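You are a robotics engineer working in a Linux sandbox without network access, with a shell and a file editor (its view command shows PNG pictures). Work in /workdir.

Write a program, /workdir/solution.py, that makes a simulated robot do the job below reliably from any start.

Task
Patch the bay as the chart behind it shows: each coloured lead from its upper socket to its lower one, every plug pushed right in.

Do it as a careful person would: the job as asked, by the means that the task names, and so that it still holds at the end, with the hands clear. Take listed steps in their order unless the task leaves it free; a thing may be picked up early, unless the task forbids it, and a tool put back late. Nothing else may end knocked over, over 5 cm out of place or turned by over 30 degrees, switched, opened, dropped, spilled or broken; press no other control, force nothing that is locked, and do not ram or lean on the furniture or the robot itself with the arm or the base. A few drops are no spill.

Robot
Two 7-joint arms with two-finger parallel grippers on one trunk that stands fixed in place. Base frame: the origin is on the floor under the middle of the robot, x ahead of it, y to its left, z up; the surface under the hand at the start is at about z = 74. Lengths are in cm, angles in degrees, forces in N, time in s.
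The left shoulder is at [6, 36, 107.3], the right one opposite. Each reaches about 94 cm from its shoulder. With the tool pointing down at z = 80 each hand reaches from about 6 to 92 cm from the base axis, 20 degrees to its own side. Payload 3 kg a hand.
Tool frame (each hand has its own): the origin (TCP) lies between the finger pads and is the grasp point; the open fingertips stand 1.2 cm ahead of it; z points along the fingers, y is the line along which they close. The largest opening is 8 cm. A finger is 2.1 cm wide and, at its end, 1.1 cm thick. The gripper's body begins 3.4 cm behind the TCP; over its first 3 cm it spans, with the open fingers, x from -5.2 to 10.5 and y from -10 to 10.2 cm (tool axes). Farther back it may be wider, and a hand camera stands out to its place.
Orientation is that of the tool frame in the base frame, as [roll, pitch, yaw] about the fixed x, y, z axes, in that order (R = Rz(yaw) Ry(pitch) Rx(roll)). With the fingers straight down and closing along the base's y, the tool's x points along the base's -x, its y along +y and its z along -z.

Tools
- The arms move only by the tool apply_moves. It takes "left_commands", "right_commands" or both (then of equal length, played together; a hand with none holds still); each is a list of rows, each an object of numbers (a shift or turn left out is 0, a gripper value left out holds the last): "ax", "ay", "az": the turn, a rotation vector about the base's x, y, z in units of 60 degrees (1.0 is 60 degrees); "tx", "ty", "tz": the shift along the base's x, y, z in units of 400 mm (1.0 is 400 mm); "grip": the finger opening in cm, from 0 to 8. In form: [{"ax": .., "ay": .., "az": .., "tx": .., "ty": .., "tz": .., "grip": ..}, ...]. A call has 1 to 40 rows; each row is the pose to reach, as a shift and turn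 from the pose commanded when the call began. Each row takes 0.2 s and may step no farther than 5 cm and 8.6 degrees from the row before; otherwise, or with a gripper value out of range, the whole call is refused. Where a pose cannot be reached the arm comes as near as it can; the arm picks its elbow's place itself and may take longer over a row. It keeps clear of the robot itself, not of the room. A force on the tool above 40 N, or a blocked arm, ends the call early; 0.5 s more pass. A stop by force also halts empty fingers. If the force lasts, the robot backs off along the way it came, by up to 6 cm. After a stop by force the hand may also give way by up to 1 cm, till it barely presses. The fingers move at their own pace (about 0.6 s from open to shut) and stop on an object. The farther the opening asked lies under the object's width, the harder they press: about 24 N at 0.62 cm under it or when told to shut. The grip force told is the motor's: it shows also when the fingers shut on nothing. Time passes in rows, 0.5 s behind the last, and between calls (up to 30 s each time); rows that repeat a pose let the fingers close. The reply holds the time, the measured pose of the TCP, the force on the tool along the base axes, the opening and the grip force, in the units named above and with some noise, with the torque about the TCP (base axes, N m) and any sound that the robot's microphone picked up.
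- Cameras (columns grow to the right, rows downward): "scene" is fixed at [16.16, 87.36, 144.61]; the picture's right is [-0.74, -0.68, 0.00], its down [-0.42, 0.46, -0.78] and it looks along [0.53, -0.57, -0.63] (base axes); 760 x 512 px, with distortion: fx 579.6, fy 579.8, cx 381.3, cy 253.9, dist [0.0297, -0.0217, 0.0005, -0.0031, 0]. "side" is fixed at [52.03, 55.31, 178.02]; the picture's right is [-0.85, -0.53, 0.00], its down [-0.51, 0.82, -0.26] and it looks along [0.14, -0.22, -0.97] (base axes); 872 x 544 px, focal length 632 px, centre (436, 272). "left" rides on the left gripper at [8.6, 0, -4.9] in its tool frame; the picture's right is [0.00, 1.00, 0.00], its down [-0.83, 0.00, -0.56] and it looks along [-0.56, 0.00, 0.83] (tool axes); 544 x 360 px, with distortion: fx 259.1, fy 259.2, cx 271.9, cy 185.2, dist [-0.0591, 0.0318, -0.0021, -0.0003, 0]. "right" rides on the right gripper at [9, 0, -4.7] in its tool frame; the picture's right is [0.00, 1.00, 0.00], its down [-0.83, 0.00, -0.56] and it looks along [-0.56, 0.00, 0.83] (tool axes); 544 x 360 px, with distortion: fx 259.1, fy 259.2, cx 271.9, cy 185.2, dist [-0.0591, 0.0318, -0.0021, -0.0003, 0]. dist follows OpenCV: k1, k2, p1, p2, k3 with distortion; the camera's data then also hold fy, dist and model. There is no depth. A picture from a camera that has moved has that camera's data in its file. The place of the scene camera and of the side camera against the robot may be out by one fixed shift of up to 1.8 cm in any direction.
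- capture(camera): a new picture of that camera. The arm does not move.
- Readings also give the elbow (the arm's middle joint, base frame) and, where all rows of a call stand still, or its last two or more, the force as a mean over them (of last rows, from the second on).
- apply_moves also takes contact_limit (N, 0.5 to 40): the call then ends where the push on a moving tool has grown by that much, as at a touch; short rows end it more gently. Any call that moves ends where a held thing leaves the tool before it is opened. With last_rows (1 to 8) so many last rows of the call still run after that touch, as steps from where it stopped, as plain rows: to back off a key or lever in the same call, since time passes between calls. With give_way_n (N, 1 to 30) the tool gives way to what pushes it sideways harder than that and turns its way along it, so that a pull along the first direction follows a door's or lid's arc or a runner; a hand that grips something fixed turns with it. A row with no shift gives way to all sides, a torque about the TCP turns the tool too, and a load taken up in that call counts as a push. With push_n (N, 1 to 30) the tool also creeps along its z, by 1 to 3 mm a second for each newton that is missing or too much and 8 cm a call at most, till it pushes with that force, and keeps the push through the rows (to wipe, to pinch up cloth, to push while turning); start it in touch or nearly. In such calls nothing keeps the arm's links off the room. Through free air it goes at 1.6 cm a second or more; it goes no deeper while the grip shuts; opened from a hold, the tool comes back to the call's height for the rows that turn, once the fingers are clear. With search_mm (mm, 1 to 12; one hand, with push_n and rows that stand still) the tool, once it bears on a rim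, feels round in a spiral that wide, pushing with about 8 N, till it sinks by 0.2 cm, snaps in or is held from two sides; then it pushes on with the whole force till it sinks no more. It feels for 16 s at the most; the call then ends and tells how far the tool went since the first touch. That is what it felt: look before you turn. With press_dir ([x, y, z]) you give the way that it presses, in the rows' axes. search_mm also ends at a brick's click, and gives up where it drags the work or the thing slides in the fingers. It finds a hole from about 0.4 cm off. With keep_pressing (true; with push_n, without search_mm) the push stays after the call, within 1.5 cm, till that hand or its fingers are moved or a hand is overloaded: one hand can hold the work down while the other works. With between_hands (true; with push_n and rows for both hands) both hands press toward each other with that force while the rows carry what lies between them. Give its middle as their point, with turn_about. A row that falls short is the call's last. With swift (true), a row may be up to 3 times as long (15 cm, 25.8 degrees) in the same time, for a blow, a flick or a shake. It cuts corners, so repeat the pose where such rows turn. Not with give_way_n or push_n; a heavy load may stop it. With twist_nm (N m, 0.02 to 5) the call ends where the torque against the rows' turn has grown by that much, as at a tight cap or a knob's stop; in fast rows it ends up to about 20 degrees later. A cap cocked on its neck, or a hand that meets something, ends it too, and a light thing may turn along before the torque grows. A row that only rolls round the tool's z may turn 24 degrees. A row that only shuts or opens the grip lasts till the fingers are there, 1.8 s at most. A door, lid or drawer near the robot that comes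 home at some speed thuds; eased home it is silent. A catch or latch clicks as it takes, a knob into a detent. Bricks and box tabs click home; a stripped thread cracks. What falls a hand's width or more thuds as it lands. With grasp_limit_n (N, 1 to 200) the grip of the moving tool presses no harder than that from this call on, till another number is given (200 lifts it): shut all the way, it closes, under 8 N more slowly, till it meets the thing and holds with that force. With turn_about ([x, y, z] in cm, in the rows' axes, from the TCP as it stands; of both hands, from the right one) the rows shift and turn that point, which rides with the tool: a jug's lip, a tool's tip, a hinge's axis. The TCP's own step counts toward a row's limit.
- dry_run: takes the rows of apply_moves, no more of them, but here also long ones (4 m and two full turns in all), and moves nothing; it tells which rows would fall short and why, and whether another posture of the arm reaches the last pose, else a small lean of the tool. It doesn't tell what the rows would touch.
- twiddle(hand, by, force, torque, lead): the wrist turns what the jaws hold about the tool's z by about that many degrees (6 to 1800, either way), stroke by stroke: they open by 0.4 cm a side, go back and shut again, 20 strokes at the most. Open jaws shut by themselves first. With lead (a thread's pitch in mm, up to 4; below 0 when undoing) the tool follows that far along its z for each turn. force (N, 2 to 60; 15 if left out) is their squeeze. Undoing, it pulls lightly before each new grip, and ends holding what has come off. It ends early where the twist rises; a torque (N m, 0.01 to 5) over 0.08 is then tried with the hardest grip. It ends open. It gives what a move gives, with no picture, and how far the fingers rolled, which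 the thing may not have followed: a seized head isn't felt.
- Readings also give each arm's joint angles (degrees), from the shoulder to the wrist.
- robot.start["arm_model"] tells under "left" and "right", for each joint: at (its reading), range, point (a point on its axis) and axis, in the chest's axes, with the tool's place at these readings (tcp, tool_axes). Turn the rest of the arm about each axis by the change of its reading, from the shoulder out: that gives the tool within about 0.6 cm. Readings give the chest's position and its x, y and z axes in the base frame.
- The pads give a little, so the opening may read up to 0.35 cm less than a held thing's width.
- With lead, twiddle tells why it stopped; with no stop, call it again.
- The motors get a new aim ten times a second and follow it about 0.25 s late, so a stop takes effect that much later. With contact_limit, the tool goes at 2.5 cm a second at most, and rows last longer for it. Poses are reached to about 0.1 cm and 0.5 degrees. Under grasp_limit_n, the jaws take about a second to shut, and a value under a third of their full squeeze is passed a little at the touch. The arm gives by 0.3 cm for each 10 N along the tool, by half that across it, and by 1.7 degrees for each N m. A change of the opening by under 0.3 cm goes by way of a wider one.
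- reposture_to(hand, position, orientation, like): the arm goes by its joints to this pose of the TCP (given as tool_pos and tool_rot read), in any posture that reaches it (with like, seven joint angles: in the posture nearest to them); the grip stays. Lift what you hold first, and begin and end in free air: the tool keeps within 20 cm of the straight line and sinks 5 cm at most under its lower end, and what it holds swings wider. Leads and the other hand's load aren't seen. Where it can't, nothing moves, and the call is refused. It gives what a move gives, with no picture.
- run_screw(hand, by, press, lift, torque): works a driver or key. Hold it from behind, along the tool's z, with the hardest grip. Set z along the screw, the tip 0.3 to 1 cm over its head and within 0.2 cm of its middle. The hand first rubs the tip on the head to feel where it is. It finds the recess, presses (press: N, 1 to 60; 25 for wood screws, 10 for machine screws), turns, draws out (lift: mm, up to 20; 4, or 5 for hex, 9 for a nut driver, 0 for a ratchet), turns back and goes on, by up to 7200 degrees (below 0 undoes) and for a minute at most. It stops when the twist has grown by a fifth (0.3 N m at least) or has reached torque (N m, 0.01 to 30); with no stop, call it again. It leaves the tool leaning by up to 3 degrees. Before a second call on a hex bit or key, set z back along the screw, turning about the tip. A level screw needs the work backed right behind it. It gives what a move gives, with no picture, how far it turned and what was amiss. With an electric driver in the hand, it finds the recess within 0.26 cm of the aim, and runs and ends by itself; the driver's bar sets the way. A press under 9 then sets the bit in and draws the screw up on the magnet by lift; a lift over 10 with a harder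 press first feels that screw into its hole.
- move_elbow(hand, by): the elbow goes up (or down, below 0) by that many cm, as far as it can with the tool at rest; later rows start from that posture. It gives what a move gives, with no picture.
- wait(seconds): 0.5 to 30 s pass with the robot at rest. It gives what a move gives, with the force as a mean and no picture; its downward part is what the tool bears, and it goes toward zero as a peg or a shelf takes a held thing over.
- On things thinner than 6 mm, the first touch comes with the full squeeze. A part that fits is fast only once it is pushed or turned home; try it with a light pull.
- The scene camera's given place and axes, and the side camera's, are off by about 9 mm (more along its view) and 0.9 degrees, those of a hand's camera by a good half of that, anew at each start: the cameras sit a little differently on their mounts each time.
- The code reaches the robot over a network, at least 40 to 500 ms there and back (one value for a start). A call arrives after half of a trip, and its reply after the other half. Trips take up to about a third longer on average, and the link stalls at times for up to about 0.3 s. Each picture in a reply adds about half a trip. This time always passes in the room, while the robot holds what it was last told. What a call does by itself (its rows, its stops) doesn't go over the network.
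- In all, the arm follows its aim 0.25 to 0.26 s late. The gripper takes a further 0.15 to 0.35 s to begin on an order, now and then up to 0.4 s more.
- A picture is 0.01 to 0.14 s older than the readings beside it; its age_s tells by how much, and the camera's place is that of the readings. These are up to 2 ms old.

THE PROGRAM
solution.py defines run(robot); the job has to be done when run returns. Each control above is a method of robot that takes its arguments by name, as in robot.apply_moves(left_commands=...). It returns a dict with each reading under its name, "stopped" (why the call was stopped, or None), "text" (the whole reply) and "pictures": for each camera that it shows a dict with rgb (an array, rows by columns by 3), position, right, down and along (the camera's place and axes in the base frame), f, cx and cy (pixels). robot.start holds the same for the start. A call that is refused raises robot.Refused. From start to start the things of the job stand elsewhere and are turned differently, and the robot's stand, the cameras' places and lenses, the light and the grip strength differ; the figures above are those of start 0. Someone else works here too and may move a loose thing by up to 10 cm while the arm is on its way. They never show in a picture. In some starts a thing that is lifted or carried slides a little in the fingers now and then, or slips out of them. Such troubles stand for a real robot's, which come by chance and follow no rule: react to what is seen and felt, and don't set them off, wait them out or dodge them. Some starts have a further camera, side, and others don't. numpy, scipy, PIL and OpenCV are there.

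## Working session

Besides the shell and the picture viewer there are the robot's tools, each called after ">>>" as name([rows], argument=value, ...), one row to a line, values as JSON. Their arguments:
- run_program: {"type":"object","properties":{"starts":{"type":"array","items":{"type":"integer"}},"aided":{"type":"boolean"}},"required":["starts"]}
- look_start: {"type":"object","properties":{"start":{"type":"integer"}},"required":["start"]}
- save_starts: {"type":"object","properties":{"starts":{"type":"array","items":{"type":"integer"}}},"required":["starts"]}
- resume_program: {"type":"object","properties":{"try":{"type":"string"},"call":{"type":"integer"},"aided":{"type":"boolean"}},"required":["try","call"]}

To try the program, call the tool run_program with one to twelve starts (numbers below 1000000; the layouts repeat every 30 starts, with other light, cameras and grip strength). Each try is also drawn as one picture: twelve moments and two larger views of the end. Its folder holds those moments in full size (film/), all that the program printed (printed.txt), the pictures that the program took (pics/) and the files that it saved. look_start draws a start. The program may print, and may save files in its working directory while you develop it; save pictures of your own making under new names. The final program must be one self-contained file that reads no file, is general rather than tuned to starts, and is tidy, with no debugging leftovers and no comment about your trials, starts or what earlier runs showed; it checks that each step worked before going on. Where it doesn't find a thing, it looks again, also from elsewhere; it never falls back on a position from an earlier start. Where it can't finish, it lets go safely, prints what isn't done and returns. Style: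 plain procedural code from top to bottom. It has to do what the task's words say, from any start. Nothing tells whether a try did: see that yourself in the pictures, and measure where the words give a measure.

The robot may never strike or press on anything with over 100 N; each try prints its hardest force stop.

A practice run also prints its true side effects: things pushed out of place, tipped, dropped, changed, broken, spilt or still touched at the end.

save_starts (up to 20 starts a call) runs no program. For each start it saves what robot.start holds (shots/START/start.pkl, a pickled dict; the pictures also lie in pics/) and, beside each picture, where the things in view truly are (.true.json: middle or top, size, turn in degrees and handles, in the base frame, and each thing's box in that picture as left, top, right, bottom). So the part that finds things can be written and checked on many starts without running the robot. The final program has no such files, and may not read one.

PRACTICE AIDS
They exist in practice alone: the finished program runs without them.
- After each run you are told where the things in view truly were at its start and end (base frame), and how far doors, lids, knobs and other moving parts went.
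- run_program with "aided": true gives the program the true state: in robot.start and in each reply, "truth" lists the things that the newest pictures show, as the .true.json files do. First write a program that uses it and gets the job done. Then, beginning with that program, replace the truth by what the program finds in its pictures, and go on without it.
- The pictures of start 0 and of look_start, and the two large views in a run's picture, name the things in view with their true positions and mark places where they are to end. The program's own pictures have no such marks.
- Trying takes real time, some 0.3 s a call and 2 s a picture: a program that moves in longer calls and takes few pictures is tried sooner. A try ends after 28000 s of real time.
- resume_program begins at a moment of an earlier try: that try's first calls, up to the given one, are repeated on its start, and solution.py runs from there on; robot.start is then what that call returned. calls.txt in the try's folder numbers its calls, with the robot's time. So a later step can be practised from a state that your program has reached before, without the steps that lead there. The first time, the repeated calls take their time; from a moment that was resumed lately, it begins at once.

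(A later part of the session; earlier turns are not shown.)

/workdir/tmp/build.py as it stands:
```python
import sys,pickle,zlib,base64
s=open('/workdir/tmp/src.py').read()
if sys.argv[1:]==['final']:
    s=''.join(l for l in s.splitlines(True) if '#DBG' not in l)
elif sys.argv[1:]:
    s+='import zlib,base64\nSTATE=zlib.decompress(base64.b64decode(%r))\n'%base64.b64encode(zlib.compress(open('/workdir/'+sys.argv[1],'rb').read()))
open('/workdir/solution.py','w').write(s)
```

```bash
cd /workdir && sed -n 420,900p tmp/src.py
```

```text
def fit_plug(maps, guess, spread):
    """The plug pose near the guess that fits the masks best, lying flat if in doubt, and its score."""
    plug, spread = np.array(guess, float), np.array(spread, float)
    for stage in range(12):
        tries = plug + spread * rng.normal(size=(400 if stage < 2 else 150, 5))
        score = np.mean([plug_score(view, mask, tries, max(0.3 - 0.04 * stage, 0.14)) for view, mask in maps], 0)
        best = tries[np.argsort(0.05 * abs(tries[:, 2] - RADIUS) + 0.002 * abs(tries[:, 4]) - score)[:12]]
        plug, spread = best.mean(0), 0.3 * spread + 0.9 * best.std(0)
    return plug, np.mean([plug_score(view, mask, plug[None], 0.2)[0] for view, mask in maps])


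def nearest_maps(job, lead, point):
    maps = [(view, mask) for view, mask in job.maps[lead] if in_sight(view, project(view, point), 12)]
    return sorted(maps, key=lambda pair: np.linalg.norm(pair[0]['position'] - point))[:3]


def trace_lead(job, lead):
    """Points (x, y, z, radius) along the middle of a lead, where the views agree on it."""
    soft = [cv2.GaussianBlur(mask, (0, 0), 1.8) for _, mask in job.maps[lead]]
    heights = np.arange(0.15, 11, 0.12)
    points = [np.zeros((0, 4))]
    for number, (view, mask) in enumerate(job.maps[lead]):
        thick = cv2.distanceTransform((mask > 0.5).astype(np.uint8), cv2.DIST_L2, 3)
        i, j = np.nonzero((thick > 0) & (thick == ndimage.maximum_filter(thick, 3)))
        pixels = np.c_[j, i][in_sight(view, np.c_[j, i])][:20000]
        if not len(pixels):
            continue
        j, i = pixels.T
        sight = rays(view, pixels)
        depths = (heights - view['position'][2]) / sight[:, 2:]
        places = view['position'] + depths[..., None] * sight[:, None]
        total, count = 0, 0
        for other, image in zip(job.views[:number] + job.views[number + 1:], soft[:number] + soft[number + 1:]):
            pixels = project(other, places)
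            seen = in_sight(other, pixels)
            total, count = total + seen * sample(image, pixels), count + seen
        agreement = np.minimum(total / np.maximum(count, 1) / soft[number][i, j, None], 1.1)
        best = np.arange(len(i)), (agreement - 0.02 * heights - 0.2 / np.maximum(count, 1)).argmax(1)
        found = np.c_[places[best], (thick[i, j] - 1) * depths[best] / view['f']]
        alone = np.c_[places[:, 0], found[:, 3]][count[:, 0] == 0]
        points += [found[(agreement[best] > 0.7) & (count[:, 0] > 0)], alone]
    points = np.vstack(points)
    points = points[on_map(job.table, points)]
    return points[np.unique((points[:, :3] / 0.4).round(), axis=0, return_index=True)[1]]


def loose_plugs(job, lead):
    """The poses of a lead's plugs that are in no socket, as far as they show."""
    points, tried, fits = job.traces[lead], [], []
    for point in points[np.argsort(-points[:, 3])]:
        if point[3] < 0.3 or len(tried) == 8:
            break
        point, maps = point[:3] + 0.2 * UP, nearest_maps(job, lead, point[:3])
        plugged = [SOCKETS[socket] - (2, 0, 0) for socket in sockets_of(job, lead) if socket in job.plugged]
        if not maps or any(np.linalg.norm(point - other) < 1.2 for other in tried) \
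                or any(np.linalg.norm(point - other) < 2 for other in plugged):
            continue
        tried.append(point)
        fan = np.array([np.r_[point, yaw, 0] for yaw in range(0, 360, 10)])
        start = fan[sum(plug_score(view, mask, fan, 0.3) for view, mask in maps).argmax()]
        fits += [fit_plug(maps, start + (0, 0, 0, flip, 0), (0.35, 0.35, 0.35, 12, 8)) for flip in (0, 180)]
    plugs = []
    for plug, score in sorted(fits, key=lambda fit: -fit[1]):
        if score > 0.45 and all(np.linalg.norm(plug[:3] - other[:3]) > 1.1 for other in plugs):
            plugs.append(np.r_[plug[:3], wrap(plug[3]), plug[4]])
            LOG('   plug', lead, plugs[-1], round(score, 2))  #DBG
    return plugs[:sum(socket not in job.plugged for socket in sockets_of(job, lead))]


def standing_out(job, socket):
    """How far the plug in a socket is seen to stand out."""
    outs = np.arange(0, PIN, 0.1)
    plugs = np.array([np.r_[SOCKETS[socket] - (BARREL / 2 + out, 0, 0), 0, 0] for out in outs])
    maps = nearest_maps(job, lead_of(job, socket), plugs[0, :3])
    scores = sum((plug_score(view, mask, plugs, 0.2) for view, mask in maps), 0 * outs) / max(len(maps), 1)
    LOG('   out', socket, round(outs[scores.argmax()], 1), round(scores.max(), 2), round(scores[0], 2))  #DBG
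    return outs[scores.argmax()] if scores.max() > max(0.4, scores[0] + 0.15) else 0


def survey(job):
    """Look over the whole table: where the leads lie, and whether the plugs are still in."""
    withdraw(job)
    stations = STATIONS if job.pose[1] > 0 else STATIONS[::-1]
    wander = rng.uniform(-1, 1, 3) * (2, 3, 1.5) * (job.misses > 0)
    job.views = [placed(look(job, eye + wander, 0, tilt), job.bay, job.mount) for eye, tilt in stations]
    if job.table is None:
        map_room(job)
    masks = [lead_masks(view, job.palette, 33) for view in job.views]
    job.maps = [list(zip(job.views, of_lead)) for of_lead in zip(*masks)]
    job.traces = [trace_lead(job, lead) for lead in range(COLUMNS)]
    empty = {socket for view in job.views for socket in open_sockets(view, 0.4)}
    LOG('survey', job.reply['clock'], 'unseen', sorted(set(range(16)) - empty - set(job.plugged)), 'emptied', empty & set(job.plugged), [len(t) for t in job.traces])  #DBG
    job.plugged = {socket: home and standing_out(job, socket) < 0.4
                   for socket, home in job.plugged.items() if socket not in empty}
    job.plugs = [loose_plugs(job, lead) if not set(sockets_of(job, lead)) <= set(job.plugged) else []
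                 for lead in range(COLUMNS)]


# ---------------------------------------------------------------- planning

def sockets_of(job, lead):
    return job.lower[lead], COLUMNS + lead


def lead_of(job, socket):
    return socket - COLUMNS if socket >= COLUMNS else job.lower.index(socket)


def anchor_of(job, lead):
    """The socket that holds one end of the lead, or None."""
    return next((socket for socket in sockets_of(job, lead) if socket in job.plugged), None)


@functools.cache
def hand_outline():
    """Points on the gripper's body, the camera, the wrist and the fingers, in the tool frame."""
    body = [(side * min(x, 5.2 if abs(y) < 9 else 4), y, -back) for side in (-1, 1)
            for y in np.linspace(-10.2, 10.2, 17)
            for x, back in ((0, 3.4), (2.5, 3.4), (3.5, 3.7), (4.4, 4.4), (5.2, 5.5), (5.2, 10))]
    camera = [(x, y, -back) for y in (-2, 0, 2) for x, back in ((7, 5), (8.9, 4.4), (10.5, 5.6), (10.5, 10))]
    wrist = [7 * direction(angle) - back * UP for angle in range(0, 360, 30) for back in (14, 22, 30)]
    fingers = [(x, side * y, z) for x in (-1, 1) for side in (-1, 1) for y, z in ((1, 1), (2.6, 1), (4, -1.5))]
    return np.array(body + camera + wrist + fingers, float)


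def fits(job, pose):
    """Whether the arm reaches the pose with the hand clear of the room, the bay and the plugs in it."""
    turn = turn_of(pose)
    wrist = about_z(job.bay[3]).apply(pose[:3] - turn.apply(16 * UP)) + job.bay[:3]
    points = pose[:3] + turn.apply(hand_outline())
    if not 25 < np.linalg.norm((wrist - job.shoulder)[:2]) < 78 or not -185 < pose[3] < 135:
        return False
    if points[:, 2].min() < 0 or on_map(job.blocked, points).any():
        return False
    near = points[points[:, 0] > -BARREL - RELIEF - 0.5]
    return not any(((abs(near[:, 1] - y) < 1.4) & (near[:, 2] < z + 1)).any() for _, y, z in SOCKETS[list(job.plugged)])


def tip_depth(tilt):
    """How far the fingertips' lowest corner lies under the TCP."""
    return 1.2 * np.cos(np.radians(tilt)) + 1.05 * abs(np.sin(np.radians(tilt)))


def clutter(points, pose, opening):
    """How many of the traced points the fingers would meet on their way down to the pose."""
    along, across, _ = about_z(-pose[3]).apply(points[:, :3] - pose[:3]).T
    lowest = pose[2] - tip_depth(pose[4])
    top = points[:, 2] + np.where(points[:, 3] > 0.3, RADIUS, 0.1)
    radius = np.clip(points[:, 3], 0.15, RADIUS)
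    lean = 1.2 * np.sin(np.radians(pose[4]))
    return int(((abs(along - lean / 2) < 1.1 + lean / 2 + radius) & (abs(across) < opening / 2 + 1.1 + radius)
                & (top > lowest)).sum())


def other_points(job, lead, middle, axis):
    """All traced points but those of the lead that lie on the given line."""
    own = job.traces[lead]
    offset = own[:, :3] - middle
    apart = np.linalg.norm(np.cross(offset[:, :3] * (1, 1, 0.4), axis), axis=1) > 0.9
    points = np.vstack(job.traces[:lead] + job.traces[lead + 1:] + [own[apart], [[99, 99, 0, 0]]])
    return points[np.linalg.norm(points[:, :2] - middle[:2], axis=1) < max(7, 0)] if len(points) > 1 else points


def history(job, pose):
    """The cost of trying again where a grasp was tried before."""
    return 1.5 * sum(np.linalg.norm((pose - old) * (1, 1, 1, 0.05, 0.05)) < 2 for old in job.tried)


def pose_on(plug, tilt, skew, back, bite):
    """The hand pose that holds a plug back from its middle, with the tips so far under its axis."""
    rise = (tip_depth(tilt) - bite) * direction(plug[3], plug[4] + 90)
    return hand_pose(plug[:3] - back * direction(plug[3], plug[4]) + rise, plug[3] + skew, tilt + plug[4])


def plug_grasp(job, lead, plug, socket):
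    """The best way to take a plug for a socket, or None.

    For the lower row the hand must lean well forward to keep its body off the bay.
    """
    lower = socket < COLUMNS
    tilts, back = ((26, 22), 1.1) if lower else ((8, 17, 26), 0.5)
    around = other_points(job, lead, plug[:3], direction(plug[3], plug[4]))
    options = []
    for tilt, skew, bite, opening in itertools.product(tilts, (0, -12, 12, -22, 22), (0.55, 0.3), (3, 2.3)):
        style = tilt, skew, back, bite
        pose = pose_on(plug, *style)
        if (bite > 0.5 or tilt < 20) and (opening > 2.5 or skew == 0) and fits(job, pose):
            cost = 0.02 * (abs(tilt - tilts[0]) + abs(skew)) + 0.3 * (bite < 0.5) + 0.2 * (opening < 2.5)
            cost += 0.7 * clutter(around, pose, opening) + history(job, pose) + 0.1 * max(abs(plug[4]) - 10, 0)
            options.append(SimpleNamespace(cost=cost, pose=pose, opening=opening, style=style, plug=plug))
    return min(options, key=lambda option: option.cost, default=None)


def cable_grasp(job, lead):
    """The best way to take a lead by its cable near a loose plug, to move it into the open; or None."""
    points = job.traces[lead]
    if len(points) < 10:
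        return None
    gaps = cdist(points[:, :3], points[:, :3])
    steps = np.maximum(gaps, gaps ** 2 / 1.5)
    if job.plugs[lead]:
        ends = [np.linalg.norm(points[:, :3] - plug[:3], axis=1).argmin() for plug in job.plugs[lead]]
    else:
        anchor = anchor_of(job, lead)
        start = 0 if anchor is None else np.linalg.norm(points[:, :3] - SOCKETS[anchor], axis=1).argmin()
        ends = [dijkstra(steps, indices=start).argmax()]
    lengths = dijkstra(steps, indices=ends).min(0)
    options = []
    for n in np.nonzero((lengths > 2.5) & (lengths < 22) & (points[:, 3] < 0.3))[0][::2]:
        near = gaps[n] < 1.3
        if near.sum() < 5:
            continue
        middle = points[near, :3].mean(0)
        _, extent, axes = np.linalg.svd((points[near, :3] - middle)[:, :2], full_matrices=False)
        if extent[1] > 0.35 * extent[0]:
            continue
        axis = np.r_[axes[0], 0] * np.sign(((points[near, :2] - middle[:2]) @ axes[0]) @ -lengths[near] + 1e-9)
        heading = np.degrees(np.arctan2(axis[1], axis[0]))
        around = other_points(job, lead, middle, axis)
        for flip, tilt in itertools.product((0, 180), (0, 12, 24)):
            pose = hand_pose(np.r_[middle[:2], max(middle[2] - 0.8, 0.05) + tip_depth(tilt)], heading + flip, tilt)
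            if fits(job, pose):
                cost = 3 + 0.15 * lengths[n] + 0.03 * tilt + 0.3 * (flip > 0)
                cost += 0.5 * clutter(around, pose, 2) + history(job, pose)
                plug = np.r_[middle + min(lengths[n], 10) * axis, heading, 0]
                options.append(SimpleNamespace(cost=cost, pose=pose, opening=2, plug=plug))
    return min(options, key=lambda option: option.cost, default=None)


def crowding(job, leads, middle, yaw, ahead, behind, aside):
    """How much of these leads lies in a rectangle on the table; their plugs count most."""
    points = np.vstack([job.traces[lead] for lead in leads] + [[[99, 99, 0, 0]]])
    along, across, _ = about_z(-yaw).apply(points[:, :3] - middle).T
    inside = (along < ahead) & (along > -behind) & (abs(across) < aside)
    return (inside * np.where(points[:, 3] > 0.3, 0.2, 0.02) * (1 + points[:, 2] / 2)).sum()


def parking(job, lead, plug, pose):
    """The hand pose that lays down, in the open, a plug which lies at plug while the hand is at pose."""
    anchor = anchor_of(job, lead)
    others = [other for other in range(COLUMNS) if other != lead]
    if anchor is None:
        spots = [(x, y, yaw) for x in (-14, -11, -8) for y in range(-44, 45, 2) for yaw in (-25, 0, 25)]
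    else:
        spots = [(x, SOCKETS[anchor, 1] + side * y, side * yaw) for side in (-1, 1)
                 for x, y, yaw in ((-17, 14, 80), (-19, 14, 100), (-19, 11, 95), (-21, 12, 112))]
    options = []
    for x, y, yaw in spots:
        spot, turn = np.array([x, y, RADIUS, yaw, 0]), wrap(yaw - plug[3])
        position = spot[:3] + about_z(turn).apply(pose[:3] - plug[:3])
        goal = hand_pose(np.r_[position[:2], tip_depth(pose[4]) + 0.5], pose[3] + turn, pose[4])
        later = pose_on(spot, 26 if anchor is None else 8, 0, 1, 0.5)
        if fits(job, goal) and all(fits(job, shifted(later, (dx, dy, 0))) for dx in (0, 2) for dy in (-2.5, 2.5)):
            cost = 0.06 * np.linalg.norm(spot[:2] - plug[:2]) + 0.01 * abs(goal[3] - pose[3]) + history(job, later)
            cost += crowding(job, others, spot[:3], yaw, 5, 4, 4)
            if anchor is None:
                cost += 0.5 * crowding(job, others, spot[:3], yaw, 5, 14, 6) + 0.01 * abs(yaw)
            options.append((cost, goal))
    return min(options, key=lambda option: option[0], default=(0, None))[1]


def trailing_side(job, lead, plug, socket):
    """To which side (1 left, -1 right) the far plug is laid when this one goes in, and at what cost."""
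    partners = [other for other in job.plugs[lead] if other is not plug]
    sides = [1 if (other - plug)[:3] @ direction(plug[3] + 90) > 0 else -1 for other in partners] or [1, -1]
    waiting = [other for other in range(COLUMNS) if other != lead and job.plugs[other]]
    at_once = lead in job.plugged or lead == socket
    options = []
    for side in sides:
        middle = np.array([-19, SOCKETS[socket, 1] + 12 * side, 0])
        cost = crowding(job, waiting, middle, 90 * side, 8, 8, 4) * (0.3 if at_once else 0.6)
        options.append((min(cost, 1.5) + 0.3 * (side * (socket - lead) < 0), side))
    return min(options)


def next_socket(job, wanted):
    """The socket to fill next.

    The hand cannot work under a plug, so each column gets its lower plug first. The leads are
    taken in the order that leaves few of them half done and buries few of those still to come.
    """
    ready = [socket for socket in wanted if socket >= COLUMNS
             and socket - COLUMNS not in wanted and job.lower[socket - COLUMNS] not in wanted]
    if ready:
        return ready[0]
    waiting = frozenset(lead_of(job, socket) for socket in wanted if socket < COLUMNS)
    awkward = {lead: min([grasp.cost for grasp in (plug_grasp(job, lead, plug, 0) for plug in job.plugs[lead])
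                          if grasp] + [3]) for lead in waiting}

    def half_done(lead, rest):
        return lead not in rest and job.lower.index(lead) in rest

    def buried(plug, rest):
        spans = [sorted(SOCKETS[[job.lower[lead], job.lower[lead] if half_done(lead, rest) else lead], 1])
                 for lead in range(COLUMNS) if lead not in rest]
        return plug[0] > -16 and any(low - 2.5 < plug[1] < high + 2.5 for low, high in spans)

    @functools.cache
    def plan(rest):
        options = []
        for lead in rest:
            under = [buried(plug, rest) for plug in job.plugs[lead]]
            cost = sum(under) + 4 * (any(under) and all(under)) + 0.3 * awkward[lead] * len(rest) / len(waiting)
            cost += 0.5 * sum(half_done(other, rest - {lead}) for other in range(COLUMNS))
            options.append((cost + plan(rest - {lead})[0], lead))
        return min(options, default=(0, None))

    return job.lower[plan(waiting)[1]]


# ---------------------------------------------------------------- handling

def hover(job, pose, opening):
    """Bring the open fingers to 4 cm over a pose, slowly where the walls may be near."""
    inner = np.r_[min(pose[0], -7), np.clip(pose[1], -26, 26), 22, pose[3:]]
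    over = np.r_[pose[:2], 16, pose[3:]]
    if not move(job, np.r_[job.pose[:3], pose[3:]] if abs(pose[3]) > 40 else job.pose, inner, grip=opening):
        return False
    if np.linalg.norm(over[:2] - inner[:2]) > 0 and not feel(job, over, step=0.5):
        return False
    return move(job, over, shifted(pose, 4 * UP), step=2)


def take_plug(job, lead, grasp):
    """Look again from close by, and shut the fingers on the barrel; true if it is held."""
    if not hover(job, grasp.pose, grasp.opening):
        return False
    view = placed(capture(job), job.bay, job.mount)
    close = view, lead_masks(view, job.palette, 12)[lead]
    plug, _ = fit_plug([close] + nearest_maps(job, lead, grasp.plug[:3])[:2], grasp.plug, (0.15, 0.15, 0.15, 3, 3))
    score = plug_score(*close, plug[None], 0.2)[0]
    LOG('  close', plug, plug - grasp.plug, round(score, 2))  #DBG
    if score < 0.3:
        return False
    if abs(plug[2] - RADIUS) < 0.15 and abs(plug[4]) < 2.5:
        plug[2], plug[4] = RADIUS, 0
    pose = pose_on(plug, *grasp.style)
    if not feel(job, shifted(pose, 1.5 * UP), pose, step=0.3, limit=5) and job.pose[2] > pose[2] + 0.3:
        return False
    if not 1.05 < set_grip(job, 0) < 1.5:
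        return False
    job.hold = job.turn.inv().apply(plug[:3] - job.pose[:3]) * (1, 0, 1)
    job.lean = job.pose[4] - plug[4]
    capture(job)  #DBG
    return True


def holding(job):
    return 1.0 < job.reply['left_opening'] < 1.55


def with_plug_at(job, middle, yaw=0):
    """The hand pose that has the held plug level, with its barrel at this place."""
    pose = hand_pose(middle, yaw, job.lean)
    return shifted(pose, -turn_of(pose).apply(job.hold))


def carry_lead(job, socket, side):
    """Lift a whole lead by its plug, and bring that in front of the socket.

    The far plug is set down first, well back from the bay and to one side, where the hand can
    take it later. The held plug then sinks along a curve that keeps the cable slack.
    """
    start = job.pose
    ready = SOCKETS[socket] - (TIP + 1.3, 0, 0)
    top = np.array([job.front + 10, ready[1] + 17 * side, 32])
    risen = np.r_[np.clip(start[0], top[0], top[0] + 4), np.clip(start[1], -30, 30), 37, start[3:]]
    curve = [np.r_[top[:2] + (ready[:2] - top[:2]) * np.sin(a),
                   ready[2] + (top[2] - ready[2]) * np.cos(a) * (1 - 0.5 * np.sin(2 * a))]
             for a in np.radians([0, 11, 22, 34, 45, 56])]
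    return (move(job, shifted(start, 8 * UP), risen, step=1.5)
            and move(job, with_plug_at(job, top + 4 * UP), with_plug_at(job, top), step=2)
            and move(job, *[with_plug_at(job, place) for place in curve + [ready + 7 * UP]], step=1.5)
            and feel(job, with_plug_at(job, ready), step=0.5))


def carry_plug(job, socket):
    """Bring the second plug of a lead over the other leads to the front of its socket."""
    start = job.pose
    ready = SOCKETS[socket] - (TIP + 1.3, 0, 0)
    over = with_plug_at(job, np.r_[ready[0] - 2.5, ready[1], 10.5])
    for lift in (4, 7, 10):
        risen = shifted(start, lift * UP)
        if all(fits(job, pose) for pose in np.linspace(risen, over, 8)):
            break
    return (move(job, risen, over, step=1.5)
            and feel(job, with_plug_at(job, np.r_[ready[:2], 9]), with_plug_at(job, ready), step=0.5))


def start_pin(job, socket):
    """Feel the pin into the socket as far as its spring; true if it went in."""
    at_face = with_plug_at(job, SOCKETS[socket] - (TIP, 0, 0))
    capture(job)  #DBG
    feel(job, shifted(at_face, (-0.5, 0, 0)), step=0.3)
    inward = about_z(job.bay[3]).apply([1.0, 0, 0]).tolist()
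    play(job, [row(job)] * 3, push_n=8, press_dir=inward, search_mm=8)
    LOG('  pin', job.pose - at_face)  #DBG
    return holding(job) and job.pose[0] - at_face[0] > 1.1 and np.linalg.norm(job.pose[1:3] - at_face[1:3]) < 1.2


def push_home(job, socket):
    """With the fingers astride the relief, push on the barrel's shoulder; true if the plug is home."""
    behind = np.r_[SOCKETS[socket] + (HOME - 2, 0, 0.65), 0, PUSH_TILT]
    for _ in range(3):
        feel(job, behind)
        if set_grip(job, 0.9) < 1.05:
            break
        set_grip(job, 2.2)
        behind[0] -= 0.8
    feel(job, np.r_[HOME + 1.2, behind[1:]], step=0.2, limit=24)
    short, snapped = HOME - job.pose[0], 'snap' in job.reply['text']
    LOG('  home', socket, round(short, 2), snapped)  #DBG
    move(job, np.r_[HOME - 1.8, job.pose[1:]], step=0.6)
    set_grip(job, 2.2)
    return -0.4 < short < (0.3 if snapped else 0.15)


def push_again(job, socket):
    pose = np.r_[SOCKETS[socket] + (HOME - 2.5, 0, 0.65), 0, PUSH_TILT]
    if not hover(job, shifted(pose, (0, 0, 10 - pose[2])), 2.2):
        return False
    feel(job, pose)
    return job.pose[2] < pose[2] + 1 and push_home(job, socket)


def put_down(job, lead, plug):
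    """Lay what the hand holds in the open and let go; plug is where its plug now is."""
    start = job.pose
    goal = parking(job, lead, plug, start)
    LOG('  park', plug, goal)  #DBG
    if goal is None:
        goal = np.r_[min(start[0], -14), start[1], tip_depth(start[4]) + 0.5, start[3:]]
    far = np.linalg.norm(goal[:2] - start[:2]) if anchor_of(job, lead) is None else 0
    height = max(start[2], np.clip(far, 10, 34))
    drawn = shifted(start, 3 * UP - 3 * direction(plug[3]))
    move(job, shifted(start, UP), drawn, np.r_[drawn[:2], height, start[3:]], step=1)
    move(job, np.r_[goal[:2], height, goal[3:]], np.r_[goal[:2], 6, goal[3:]], step=1.5)
    feel(job, goal, limit=4)
    set_grip(job, 3)


def move_by_cable(job, lead, grasp):
    if hover(job, grasp.pose, grasp.opening):
        feel(job, shifted(grasp.pose, -0.1 * UP), step=0.25, limit=3)
        if job.pose[2] < grasp.pose[2] + 0.6 and set_grip(job, 0) < 0.9:
            put_down(job, lead, grasp.plug)
        set_grip(job, 3)


def fill(job, socket):
    """Make one attempt at putting the right plug into a socket; true if it is home."""
    lead = lead_of(job, socket)
    first = anchor_of(job, lead) is None
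    grasps = [grasp for grasp in (plug_grasp(job, lead, plug, socket) for plug in job.plugs[lead]) if grasp]
    for grasp in grasps:
        grasp.extra, grasp.side = trailing_side(job, lead, grasp.plug, socket) if first else (0, 0)
        LOG('  option', vars(grasp))  #DBG
    grasp = min(grasps, key=lambda option: option.cost + option.extra, default=None)
    if grasp is None or grasp.cost > 3:
        by_cable = cable_grasp(job, lead)
        LOG('  cable', by_cable)  #DBG
        if by_cable and (grasp is None or by_cable.cost < grasp.cost):
            job.tried.append(by_cable.pose)
            move_by_cable(job, lead, by_cable)
            return False
    if grasp is None:
        return False
    if not take_plug(job, lead, grasp):
        job.tried.append(grasp.pose)
        set_grip(job, grasp.opening)
        return False
    carried = carry_lead(job, socket, grasp.side) if first else carry_plug(job, socket)
    if not (carried and holding(job) and start_pin(job, socket)):
        if holding(job):
            if job.pose[0] > -7:
                move(job, np.r_[-7, job.pose[1:]], step=0.7)
            put_down(job, lead, np.r_[job.pose[:3] + job.turn.apply(job.hold), job.pose[3], 0])
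        set_grip(job, 3)
        return False
    set_grip(job, 2.2)
    job.plugged[socket] = push_home(job, socket)
```

```bash
cd /workdir && sed -n 900,960p tmp/src.py && python3 tmp/build.py && cat tmp/mont.py && cat tmp/data.py
```

```text
    job.plugged[socket] = push_home(job, socket)
    return job.plugged[socket]


def clear_right_arm(job):
    """Take the idle arm back to its own side, out of the left one's way."""
    way = job.shoulder * (1, -1, 1) + (29, -4, 110) - job.reply['right_tool_pos']
    count = int(np.linalg.norm(way) / 4) + 1
    rows = [row(job, way * (n + 1) / count) for n in range(count)]
    take_reading(job, job.robot.apply_moves(right_commands=rows))


def patch(job):
    """Fill socket after socket, looking the table over before each; returns what is not done."""
    failures = np.zeros(2 * COLUMNS, int)
    while True:
        SAVE(job, 'job%03d' % int(job.reply['clock']))  #DBG
        survey(job)
        undone = [socket for socket in range(2 * COLUMNS) if not job.plugged.get(socket)]
        wanted = [socket for socket in undone if failures[socket] < 8]
        if not wanted or failures.sum() > 40:
            return undone
        half_in = [socket for socket in wanted if socket in job.plugged]
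        socket = half_in[0] if half_in else next_socket(job, wanted)
        LOG('STEP', job.reply['clock'], 'socket', socket, 'lead', lead_of(job, socket), 'half', half_in)  #DBG
        if half_in:
            done = job.plugged[socket] = push_again(job, socket)
        else:
            done = fill(job, socket)
        LOG('RESULT', done)  #DBG
        if not done: print('miss', socket, job.reply['clock'])  #DBG
        job.misses = 0 if done else job.misses + 1
        failures[socket] += bool(half_in) or not done


def run(robot):
    shoulder = np.add(robot.start['arm_model']['left']['point'][1], robot.start['chest position']) * (1, 1, 0)
    job = SimpleNamespace(robot=robot, shoulder=shoulder, bay=np.zeros(4), mount=np.zeros(6), pose=np.zeros(5),
                          table=None, plugged={}, tried=[], misses=0)
    if STATE: vars(job).update(pickle.loads(STATE)); take_reading(job, robot.start); print(patch(job)); return  #DBG
    take_reading(job, robot.start)
    clear_right_arm(job)
    if not find_bay(job):
        print('Not done: the bay was not found, so nothing is patched.')
        return
    if not read_chart(job):
        print('Not done: the chart could not be read, so nothing is patched.')
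        return
    undone = patch(job)
    for socket in undone:
        print(f'Not done: the {"lower" if socket < COLUMNS else "upper"} socket {socket % COLUMNS + 1} '
              'from the left has no plug pushed right in.')
    if not undone:
        print('The bay is patched as the chart shows.')
STATE = None  #DBG
import pickle,cv2,numpy as np,sys
# usage: mont.py cols width file[:x0,y0,x1,y1] ...
cols=int(sys.argv[1]);W=int(sys.argv[2]);ims=[]
for a in sys.argv[3:]:
    f,_,c=a.partition(':')
    im=pickle.load(open(f,'rb'))['rgb'][:,:,::-1] if f.endswith('pkl') else cv2.imread(f)
    if c:
        x0,y0,x1,y1=map(int,c.split(','));im=im[y0:y1,x0:x1]
    s=W/im.shape[1]
    im=cv2.resize(im,(W,int(im.shape[0]*s)),interpolation=cv2.INTER_CUBIC if s>1 else cv2.INTER_AREA)
    cv2.putText(im,f.split('/')[-1].rsplit('.',1)[0],(3,14),0,0.5,(0,255,255),1)
    ims.append(im)
H=max(i.shape[0] for i in ims)
ims=[np.pad(i,((0,H-i.shape[0]),(0,0),(0,0))) for i in ims]
while len(ims)%cols: ims.append(ims[0]*0)
cv2.imwrite('/workdir/tmp/v.png',np.vstack([np.hstack(ims[i:i+cols]) for i in range(0,len(ims),cols)]))
import glob,json,cv2,numpy as np
def load(f):
    d=json.load(open(f.replace('.png','.json')))
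    for k in ('position','right','down','along'): d[k]=np.array(d[k],float)
    d['rgb']=cv2.imread(f)[:,:,::-1].copy()
    d['file']=f
    return d
def views(run,cam='left'):
    return [load(f) for f in sorted(glob.glob(f'/workdir/runs/{run}/pics/*_{cam}.png')) if '/000_' not in f]
STARTS=[0,3,12,14,19,21,23,26]
def sheet(ims,cols,scale=1,name='/workdir/tmp/v.png'):
    ims=[(np.dstack([i]*3) if i.ndim==2 else i) for i in ims]
    ims=[np.clip(i,0,255).astype(np.uint8) for i in ims]
    H=max(i.shape[0] for i in ims);W=max(i.shape[1] for i in ims)
    ims=[np.pad(i,((0,H-i.shape[0]),(0,W-i.shape[1]),(0,0))) for i in ims]
    while len(ims)%cols: ims.append(ims[0]*0)
    o=np.vstack([np.hstack(ims[i:i+cols]) for i in range(0,len(ims),cols)])
    if scale!=1: o=cv2.resize(o,None,fx=scale,fy=scale,interpolation=cv2.INTER_AREA if scale<1 else cv2.INTER_CUBIC)
    cv2.imwrite(name,o[:,:,::-1])
def project(v,P):
    d=np.asarray(P,float)-v['position']
    z=np.maximum(d@v['along'],1e-3);x=d@v['right']/z;y=d@v['down']/z
    k1,k2,p1,p2,k3=v['dist'];r=np.minimum(x*x+y*y,2.5);g=1+r*(k1+r*(k2+r*k3))
    return np.stack([v['cx']+v['f']*(x*g+2*p1*x*y+p2*(r+2*x*x)),v['cy']+v['fy']*(y*g+p1*(r+2*y*y)+2*p2*x*y)],-1)
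def sample(im,uv,interp=cv2.INTER_LINEAR):
    return cv2.remap(im,uv[...,0].astype(np.float32),uv[...,1].astype(np.float32),interp)
```

>>> run_program(starts=[0,3])

```text
start 0: the program ran to its end; ended at 3302 s after 1323 calls; force stops 0; side effects: none; picture: runs/014_start0/film.png
truly, at the start (base frame, cm): red patch lead middle [72.9, 61.9, 74.3]; red plug middle [82.2, 64.5, 74.7], turned -87.0 degrees; red plug middle [82.4, 60.2, 74.7], turned -87.0 degrees; orange patch lead middle [68.1, 13.4, 74.3]; orange plug middle [77.3, 16.2, 74.7], turned -86.0 degrees; orange plug middle [77.6, 11.9, 74.7], turned -86.0 degrees; yellow patch lead middle [67.0, 39.7, 74.3]; yellow plug middle [76.5, 41.8, 74.7], turned -90.0 degrees; yellow plug middle [76.5, 37.5, 74.7], turned -90.0 degrees; green patch lead middle [67.0, 22.4, 74.3]; green plug middle [76.5, 24.6, 74.7], turned -90.0 degrees; green plug middle [76.5, 20.3, 74.7], turned -90.0 degrees; blue patch lead middle [63.3, 71.4, 74.3]; blue plug middle [72.9, 71.2, 74.7], turned -104.0 degrees; blue plug middle [71.9, 67.1, 74.7], turned -104.0 degrees; purple patch lead middle [66.2, 0.5, 74.3]
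truly, at the end (base frame, cm): red patch lead middle [59.3, 45.0, 74.6]; red plug middle [63.7, 55.8, 74.7], turned -53.0 degrees; red plug middle [70.7, 39.3, 74.7], turned -100.0 degrees; orange patch lead middle [58.2, 50.8, 70.9]; orange plug middle [56.4, 48.6, 57.7], turned 75.0 degrees; orange plug middle [64.7, 61.9, 74.7], turned -25.0 degrees; yellow patch lead middle [72.3, 38.9, 76.4]; yellow plug middle [80.7, 40.7, 81.0], turned -84.0 degrees; yellow plug middle [81.2, 36.6, 76.8], turned -84.0 degrees; green patch lead middle [71.9, 39.5, 76.9]; green plug middle [80.2, 44.9, 76.8], turned -84.0 degrees; green plug middle [81.2, 36.6, 81.0], turned -84.0 degrees; blue patch lead middle [59.2, 26.0, 74.5]; blue plug middle [69.9, 29.3, 74.7], turned -96.0 degrees; blue plug middle [64.4, 15.8, 74.8], turned -136.0 degrees; purple patch lead middle [64.8, 12.4, 74.4]
miss 1 315.6
miss 4 557.7
miss 8 671.3
miss 8 714.5
miss 8 771.3
miss 8 827.8
miss 8 885.5
miss 8 939.8
miss 8 996.4
miss 8 1052.0
miss 9 1097.3
miss 9 1148.7
miss 9 1207.9
miss 9 1262.8
miss 9 1318.3
miss 9 1374.1
miss 9 1432.2
miss 9 1491.0
miss 6 1578.8
miss 6 1661.2
miss 6 1746.6
miss 6 1838.5
miss 6 1923.2
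miss 6 2007.8
miss 6 2091.3
miss 6 2173.8
miss 14 2240.6
miss 14 2320.4
miss 14 2399.3
miss 14 2470.7
miss 14 2549.3
miss 14 2628.4
miss 14 2703.4
miss 14 2780.0
miss 5 2864.2
miss 5 2947.8
miss 5 3034.1
miss 5 3118.9
miss 5 3202.8
miss 5 3288.8
Not done: the lower socket 5 from the left has no plug pushed right in.
Not done: the lower socket 6 from the left has no plug pushed right in.
Not done: the lower socket 7 from the left has no plug pushed right in.
Not done: the upper socket 1 from the left has no plug pushed right in.
Not done: the upper socket 2 from the left has no plug pushed right in.
Not done: the upper socket 5 from the left has no plug pushed right in.
Not done: the upper socket 6 from the left has no plug pushed right in.
Not done: the upper socket 7 from the left has no plug pushed right in.
Not done: the upper socket 8 from the left has no plug pushed right in.

start 3: the program ran to its end; ended at 2039 s after 926 calls; force stops 0; side effects: none; picture: runs/014_start3/film.png
truly, at the start (base frame, cm): red patch lead middle [67.0, 56.9, 74.3]; red plug middle [76.5, 59.0, 74.7], turned -90.0 degrees; red plug middle [76.5, 54.7, 74.7], turned -90.0 degrees; orange patch lead middle [67.0, 13.9, 74.3]; orange plug middle [76.5, 16.0, 74.7], turned -90.0 degrees; orange plug middle [76.5, 11.7, 74.7], turned -90.0 degrees; yellow patch lead middle [66.3, 40.6, 74.3]; yellow plug middle [75.9, 41.7, 74.7], turned -96.0 degrees; yellow plug middle [75.5, 37.4, 74.7], turned -96.0 degrees; green patch lead middle [67.0, 22.4, 74.3]; green plug middle [76.5, 24.6, 74.7], turned -90.0 degrees; green plug middle [76.5, 20.3, 74.7], turned -90.0 degrees; blue patch lead middle [68.6, 62.9, 74.3]; blue plug middle [77.0, 67.7,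 74.7], turned -73.0 degrees; blue plug middle [78.2, 63.6, 74.7], turned -73.0 degrees; purple patch lead middle [66.1, 5.2, 74.3]
truly, at the end (base frame, cm): red patch lead middle [77.0, 44.7, 79.3]; red plug middle [83.4, 50.0, 81.0], turned 90.0 degrees; red plug middle [83.4, 41.6, 76.8], turned -90.0 degrees; orange patch lead middle [75.0, 46.2, 77.3]; orange plug middle [83.4, 45.9, 81.0], turned -90.0 degrees; orange plug middle [83.4, 50.0, 76.8], turned -90.0 degrees; yellow patch lead middle [74.7, 40.3, 76.5]; yellow plug middle [83.4, 41.6, 81.0], turned -90.0 degrees; yellow plug middle [83.4, 37.4, 76.8], turned -90.0 degrees; green patch lead middle [74.7, 42.4, 76.8]; green plug middle [83.3, 45.8, 76.8], turned -90.0 degrees; green plug middle [83.4, 37.5, 81.0], turned -90.0 degrees; blue patch lead middle [74.7, 31.5, 77.4]; blue plug middle [83.4, 29.1, 76.8], turned -90.0 degrees; blue plug middle [83.4, 33.2, 81.0], turned -90.0 degrees; purple patch lead middle [74.5, 27.3, 77.6]
miss 8 734.7
miss 8 749.5
miss 8 765.9
miss 8 811.0
miss 9 958.0
miss 9 997.8
miss 9 1058.5
miss 13 1427.3
miss 13 1465.0
miss 13 1503.9
miss 13 1542.0
miss 13 1578.2
miss 13 1614.9
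miss 13 1655.1
miss 13 1692.0
miss 14 1766.5
miss 14 1803.9
miss 14 1842.8
miss 14 1880.9
miss 14 1916.7
miss 14 1952.5
miss 14 1989.2
miss 14 2026.4
Not done: the upper socket 6 from the left has no plug pushed right in.
Not done: the upper socket 7 from the left has no plug pushed right in.
```

View /workdir/runs/014_start0/film.png

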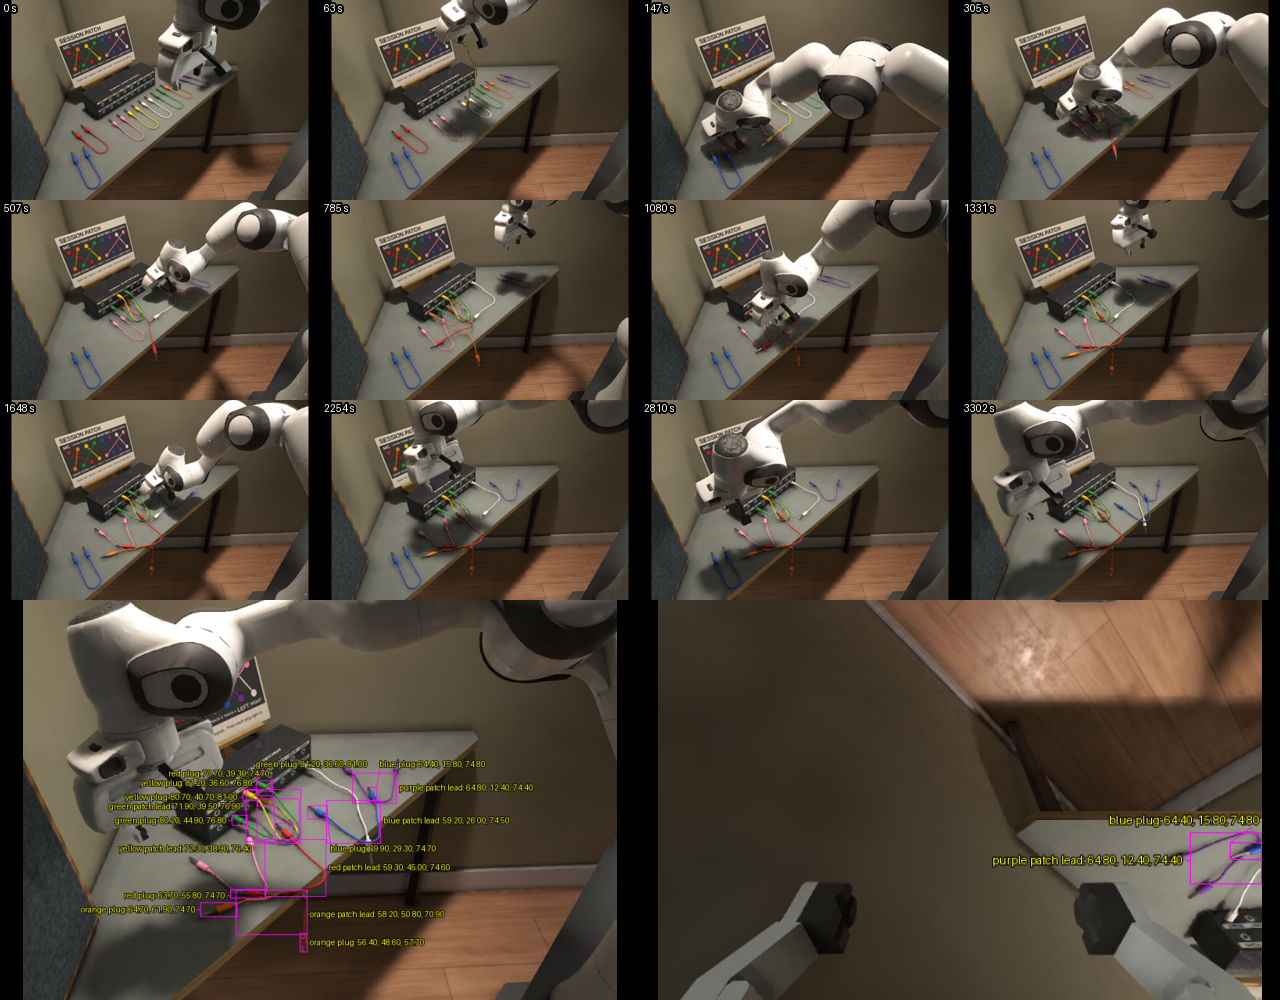

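```bash
cd /workdir && ls runs/014_start0 | head -80 | tr '\n' ' ' && grep -v "^  [0-9]" runs/014_start0/log.txt | grep -v "^   plug\|option\|^   out" | head -90
```

```text
calls.txt film film.png job022.pkl job1052.pkl job109.pkl job1097.pkl job1148.pkl job1207.pkl job1262.pkl job1318.pkl job1374.pkl job1432.pkl job1491.pkl job1578.pkl job1661.pkl job1746.pkl job182.pkl job1838.pkl job1923.pkl job2007.pkl job2091.pkl job2173.pkl job2240.pkl job2320.pkl job2399.pkl job243.pkl job2470.pkl job2549.pkl job2628.pkl job2703.pkl job2780.pkl job2864.pkl job2947.pkl job3034.pkl job3118.pkl job315.pkl job3202.pkl job3288.pkl job362.pkl job436.pkl job518.pkl job557.pkl job627.pkl job671.pkl job714.pkl job771.pkl job827.pkl job885.pkl job939.pkl job996.pkl log.txt pics printed.txt solution.py cal [83.09 35.36 74.03  0.07 -0.21  0.02 -0.56 -0.28  0.13 -0.39] [16, 16, 14, 15, 14] 0.29837983005229773
survey 34.1 unseen [] emptied set() [181, 224, 215, 188, 139, 165, 300, 196]
STEP 34.1 socket 3 lead 2 half []
  close [-7.54  2.15  0.7  -1.53  0.05] [ 0.    0.01  0.   -1.68 -0.3 ] 0.91
  pin [ 2.32  0.05  0.08 -0.06 -0.08]
  home 3 0.06 True
RESULT True
survey 122.8 unseen [] emptied set() [179, 247, 186, 183, 138, 171, 254, 160]
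STEP 122.8 socket 2 lead 0 half []
  close [-1.5  24.81  0.7   1.18  3.85] [ 0.01 -0.01 -0.02 -1.4   3.67] 0.93
  pin [ 1.91  0.   -0.04 -0.18 -0.15]
  home 2 0.08 True
RESULT True
survey 195.2 unseen [] emptied set() [126, 266, 183, 182, 136, 167, 263, 184]
STEP 195.2 socket 10 lead 2 half []
  close [-18.32  16.96   0.87  92.51  -2.93] [-0.   -0.01  0.06 -0.07 -0.87] 0.92
  pin [ 1.85  0.01  0.02 -0.4  -1.53]
  home 10 0.07 True
RESULT True
survey 257.6 unseen [] emptied set() [150, 258, 161, 177, 140, 162, 321, 184]
STEP 257.6 socket 1 lead 3 half []
  close [ -7.59 -10.74   0.7   -1.44  -0.09] [-0.   -0.   -0.01 -1.67 -0.34] 0.93
  pin [ 1.63  0.13  0.15 -1.92  0.6 ]
  home 1 0.33 False
RESULT False
survey 328.6 unseen [] emptied set() [138, 249, 166, 173, 140, 166, 361, 168]
STEP 328.6 socket 1 lead 3 half [1]
  home 1 0.2 True
RESULT True
survey 375.4 unseen [] emptied set() [152, 271, 170, 172, 145, 165, 366, 149]
STEP 375.4 socket 11 lead 3 half []
  close [ -22.04   -3.2     0.77 -104.23   -0.13] [-0.01 -0.   -0.01  0.08  0.42] 0.91
  pin [ 2.4   0.03 -0.13  0.23 -0.79]
  home 11 0.04 True
RESULT True
survey 449.1 unseen [] emptied set() [148, 267, 189, 171, 149, 168, 323, 184]
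STEP 449.1 socket 7 lead 6 half []
  close [-6.87 -6.55  0.69  1.28 -3.55] [ 0.   -0.01 -0.08  0.66 -3.7 ] 0.57
  pin [ 2.33 -0.07  0.11  0.04 -0.65]
  home 7 0.01 True
RESULT True
survey 531.4 unseen [] emptied set() [141, 271, 210, 173, 152, 167, 359, 190]
STEP 531.4 socket 4 lead 7 half []
  cable namespace(cost=np.float64(4.5869731433024405), pose=array([-18.01,  15.19,   1.25,   3.34,   0.  ]), opening=2, plug=array([-8.03, 15.77,  0.18,  3.34,  0.  ]))
  park [-8.03 15.77  0.18  3.34  0.  ] [-18.05  22.01   1.7    0.09  -0.2 ]
RESULT False
survey 570.5 unseen [] emptied set() [109, 263, 178, 165, 141, 162, 341, 190]
STEP 570.5 socket 0 lead 1 half []
  close [ -6.38 -23.55   0.7    5.16   0.04] [-0.06 -0.03  0.05  0.97 -0.94] 0.94
  pin [ 1.83  0.03 -0.1  -0.85 -0.9 ]
  home 0 0.01 True
RESULT True
survey 641.3 unseen [] emptied set() [188, 297, 200, 167, 147, 170, 302, 195]
STEP 641.3 socket 8 lead 0 half []
  cable namespace(cost=np.float64(21.199858521255145), pose=array([-17.42,  16.64,   1.25, -32.25,   0.  ]), opening=2, plug=array([-25.87,  21.98,   0.31, 147.75,   0.  ]))
  park [-25.87  21.98   0.31 147.75   0.  ] [-17.2    3.59   1.7   67.98  -0.1 ]
RESULT False
survey 685.2 unseen [4, 5, 6, 8, 9, 12, 13, 14, 15] emptied set() [142, 220, 198, 154, 145, 167, 472, 194]
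STEP 685.2 socket 8 lead 0 half []
  cable namespace(cost=np.float64(5.596170103998746), pose=array([-19.93,   4.66,   2.1 , -31.89,   0.  ]), opening=2, plug=array([-11.44,  -0.63,   1.7 , -31.89,   0.  ]))
  park [-11.44  -0.63   1.7  -31.89   0.  ] [ -17.29    3.58    1.7  -111.78   -0.1 ]
RESULT False
survey 729.5 unseen [4, 5, 6, 8, 9, 12, 13, 14, 15] emptied set() [176, 255, 215, 199, 133, 171, 580, 193]
STEP 729.5 socket 8 lead 0 half []
  close [-25.13   7.89   0.7  115.82  -0.38] [ 0.01  0.   -0.    0.59 -0.22] 0.95
  park [-7.25 14.67 10.07 -0.14  0.  ] [-17.07  19.9    1.83  80.     8.  ]
RESULT False
survey 785.4 unseen [4, 5, 6, 8, 9, 12, 13, 14, 15] emptied set() [184, 232, 204, 187, 140, 145, 640, 185]
STEP 785.4 socket 8 lead 0 half []
  close [-16.89  20.18   0.96  78.71  -0.46] [ 0.01  0.01 -0.06  0.78  0.17] 0.96
  park [-7.21 14.71 10.    0.07  0.  ] [-17.08  19.83   1.84  80.     8.1 ]
RESULT False
survey 842.7 unseen [4, 5, 6, 8, 9, 12, 13, 14, 15] emptied set() [193, 230, 236, 182, 145, 172, 632, 170]
STEP 842.7 socket 8 lead 0 half []
  close [-16.86  20.32   1.05  79.03  -4.3 ] [ 0.    0.01  0.02 -0.27 -4.19] 0.96
  park [-7.22 14.66  9.9  -0.1   0.  ] [-17.08  19.88   1.83  80.     7.7 ]
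RESULT False
survey 899.8 unseen [4, 5, 6, 8, 9, 12, 13, 14, 15] emptied set() [186, 262, 215, 194, 143, 171, 754, 208]
STEP 899.8 socket 8 lead 0 half []
  close [-17.02  20.35   1.05  79.06  -2.57] [-0.    0.01 -0.04  0.07 -2.47] 0.96
  park [-7.14 14.63  9.89  0.16  0.  ] [ -20.81   -5.23    1.83 -112.      8.  ]
RESULT False
survey 955.9 unseen [4, 5, 6, 8, 9, 12, 13, 14, 15] emptied set() [221, 275, 212, 192, 156, 154, 826, 198]
STEP 955.9 socket 8 lead 0 half []
  close [-20.96  -6.08   0.86 -76.44  -0.03] [-0.03  0.05  0.07  0.25  0.01] 0.91
  park [-7.16 14.69  9.89  0.12  0.  ] [ -20.76   -5.12    1.84 -112.      8.2 ]
RESULT False
survey 1011.6 unseen [4, 5, 6, 8, 9, 12, 13, 14, 15] emptied set() [229, 238, 239, 169, 142, 161, 729, 196]
STEP 1011.6 socket 8 lead 0 half []
  close [-21.2   -5.61   0.78 -83.18  -0.08] [-0.03  0.03  0.06  0.82  0.02] 0.91
```

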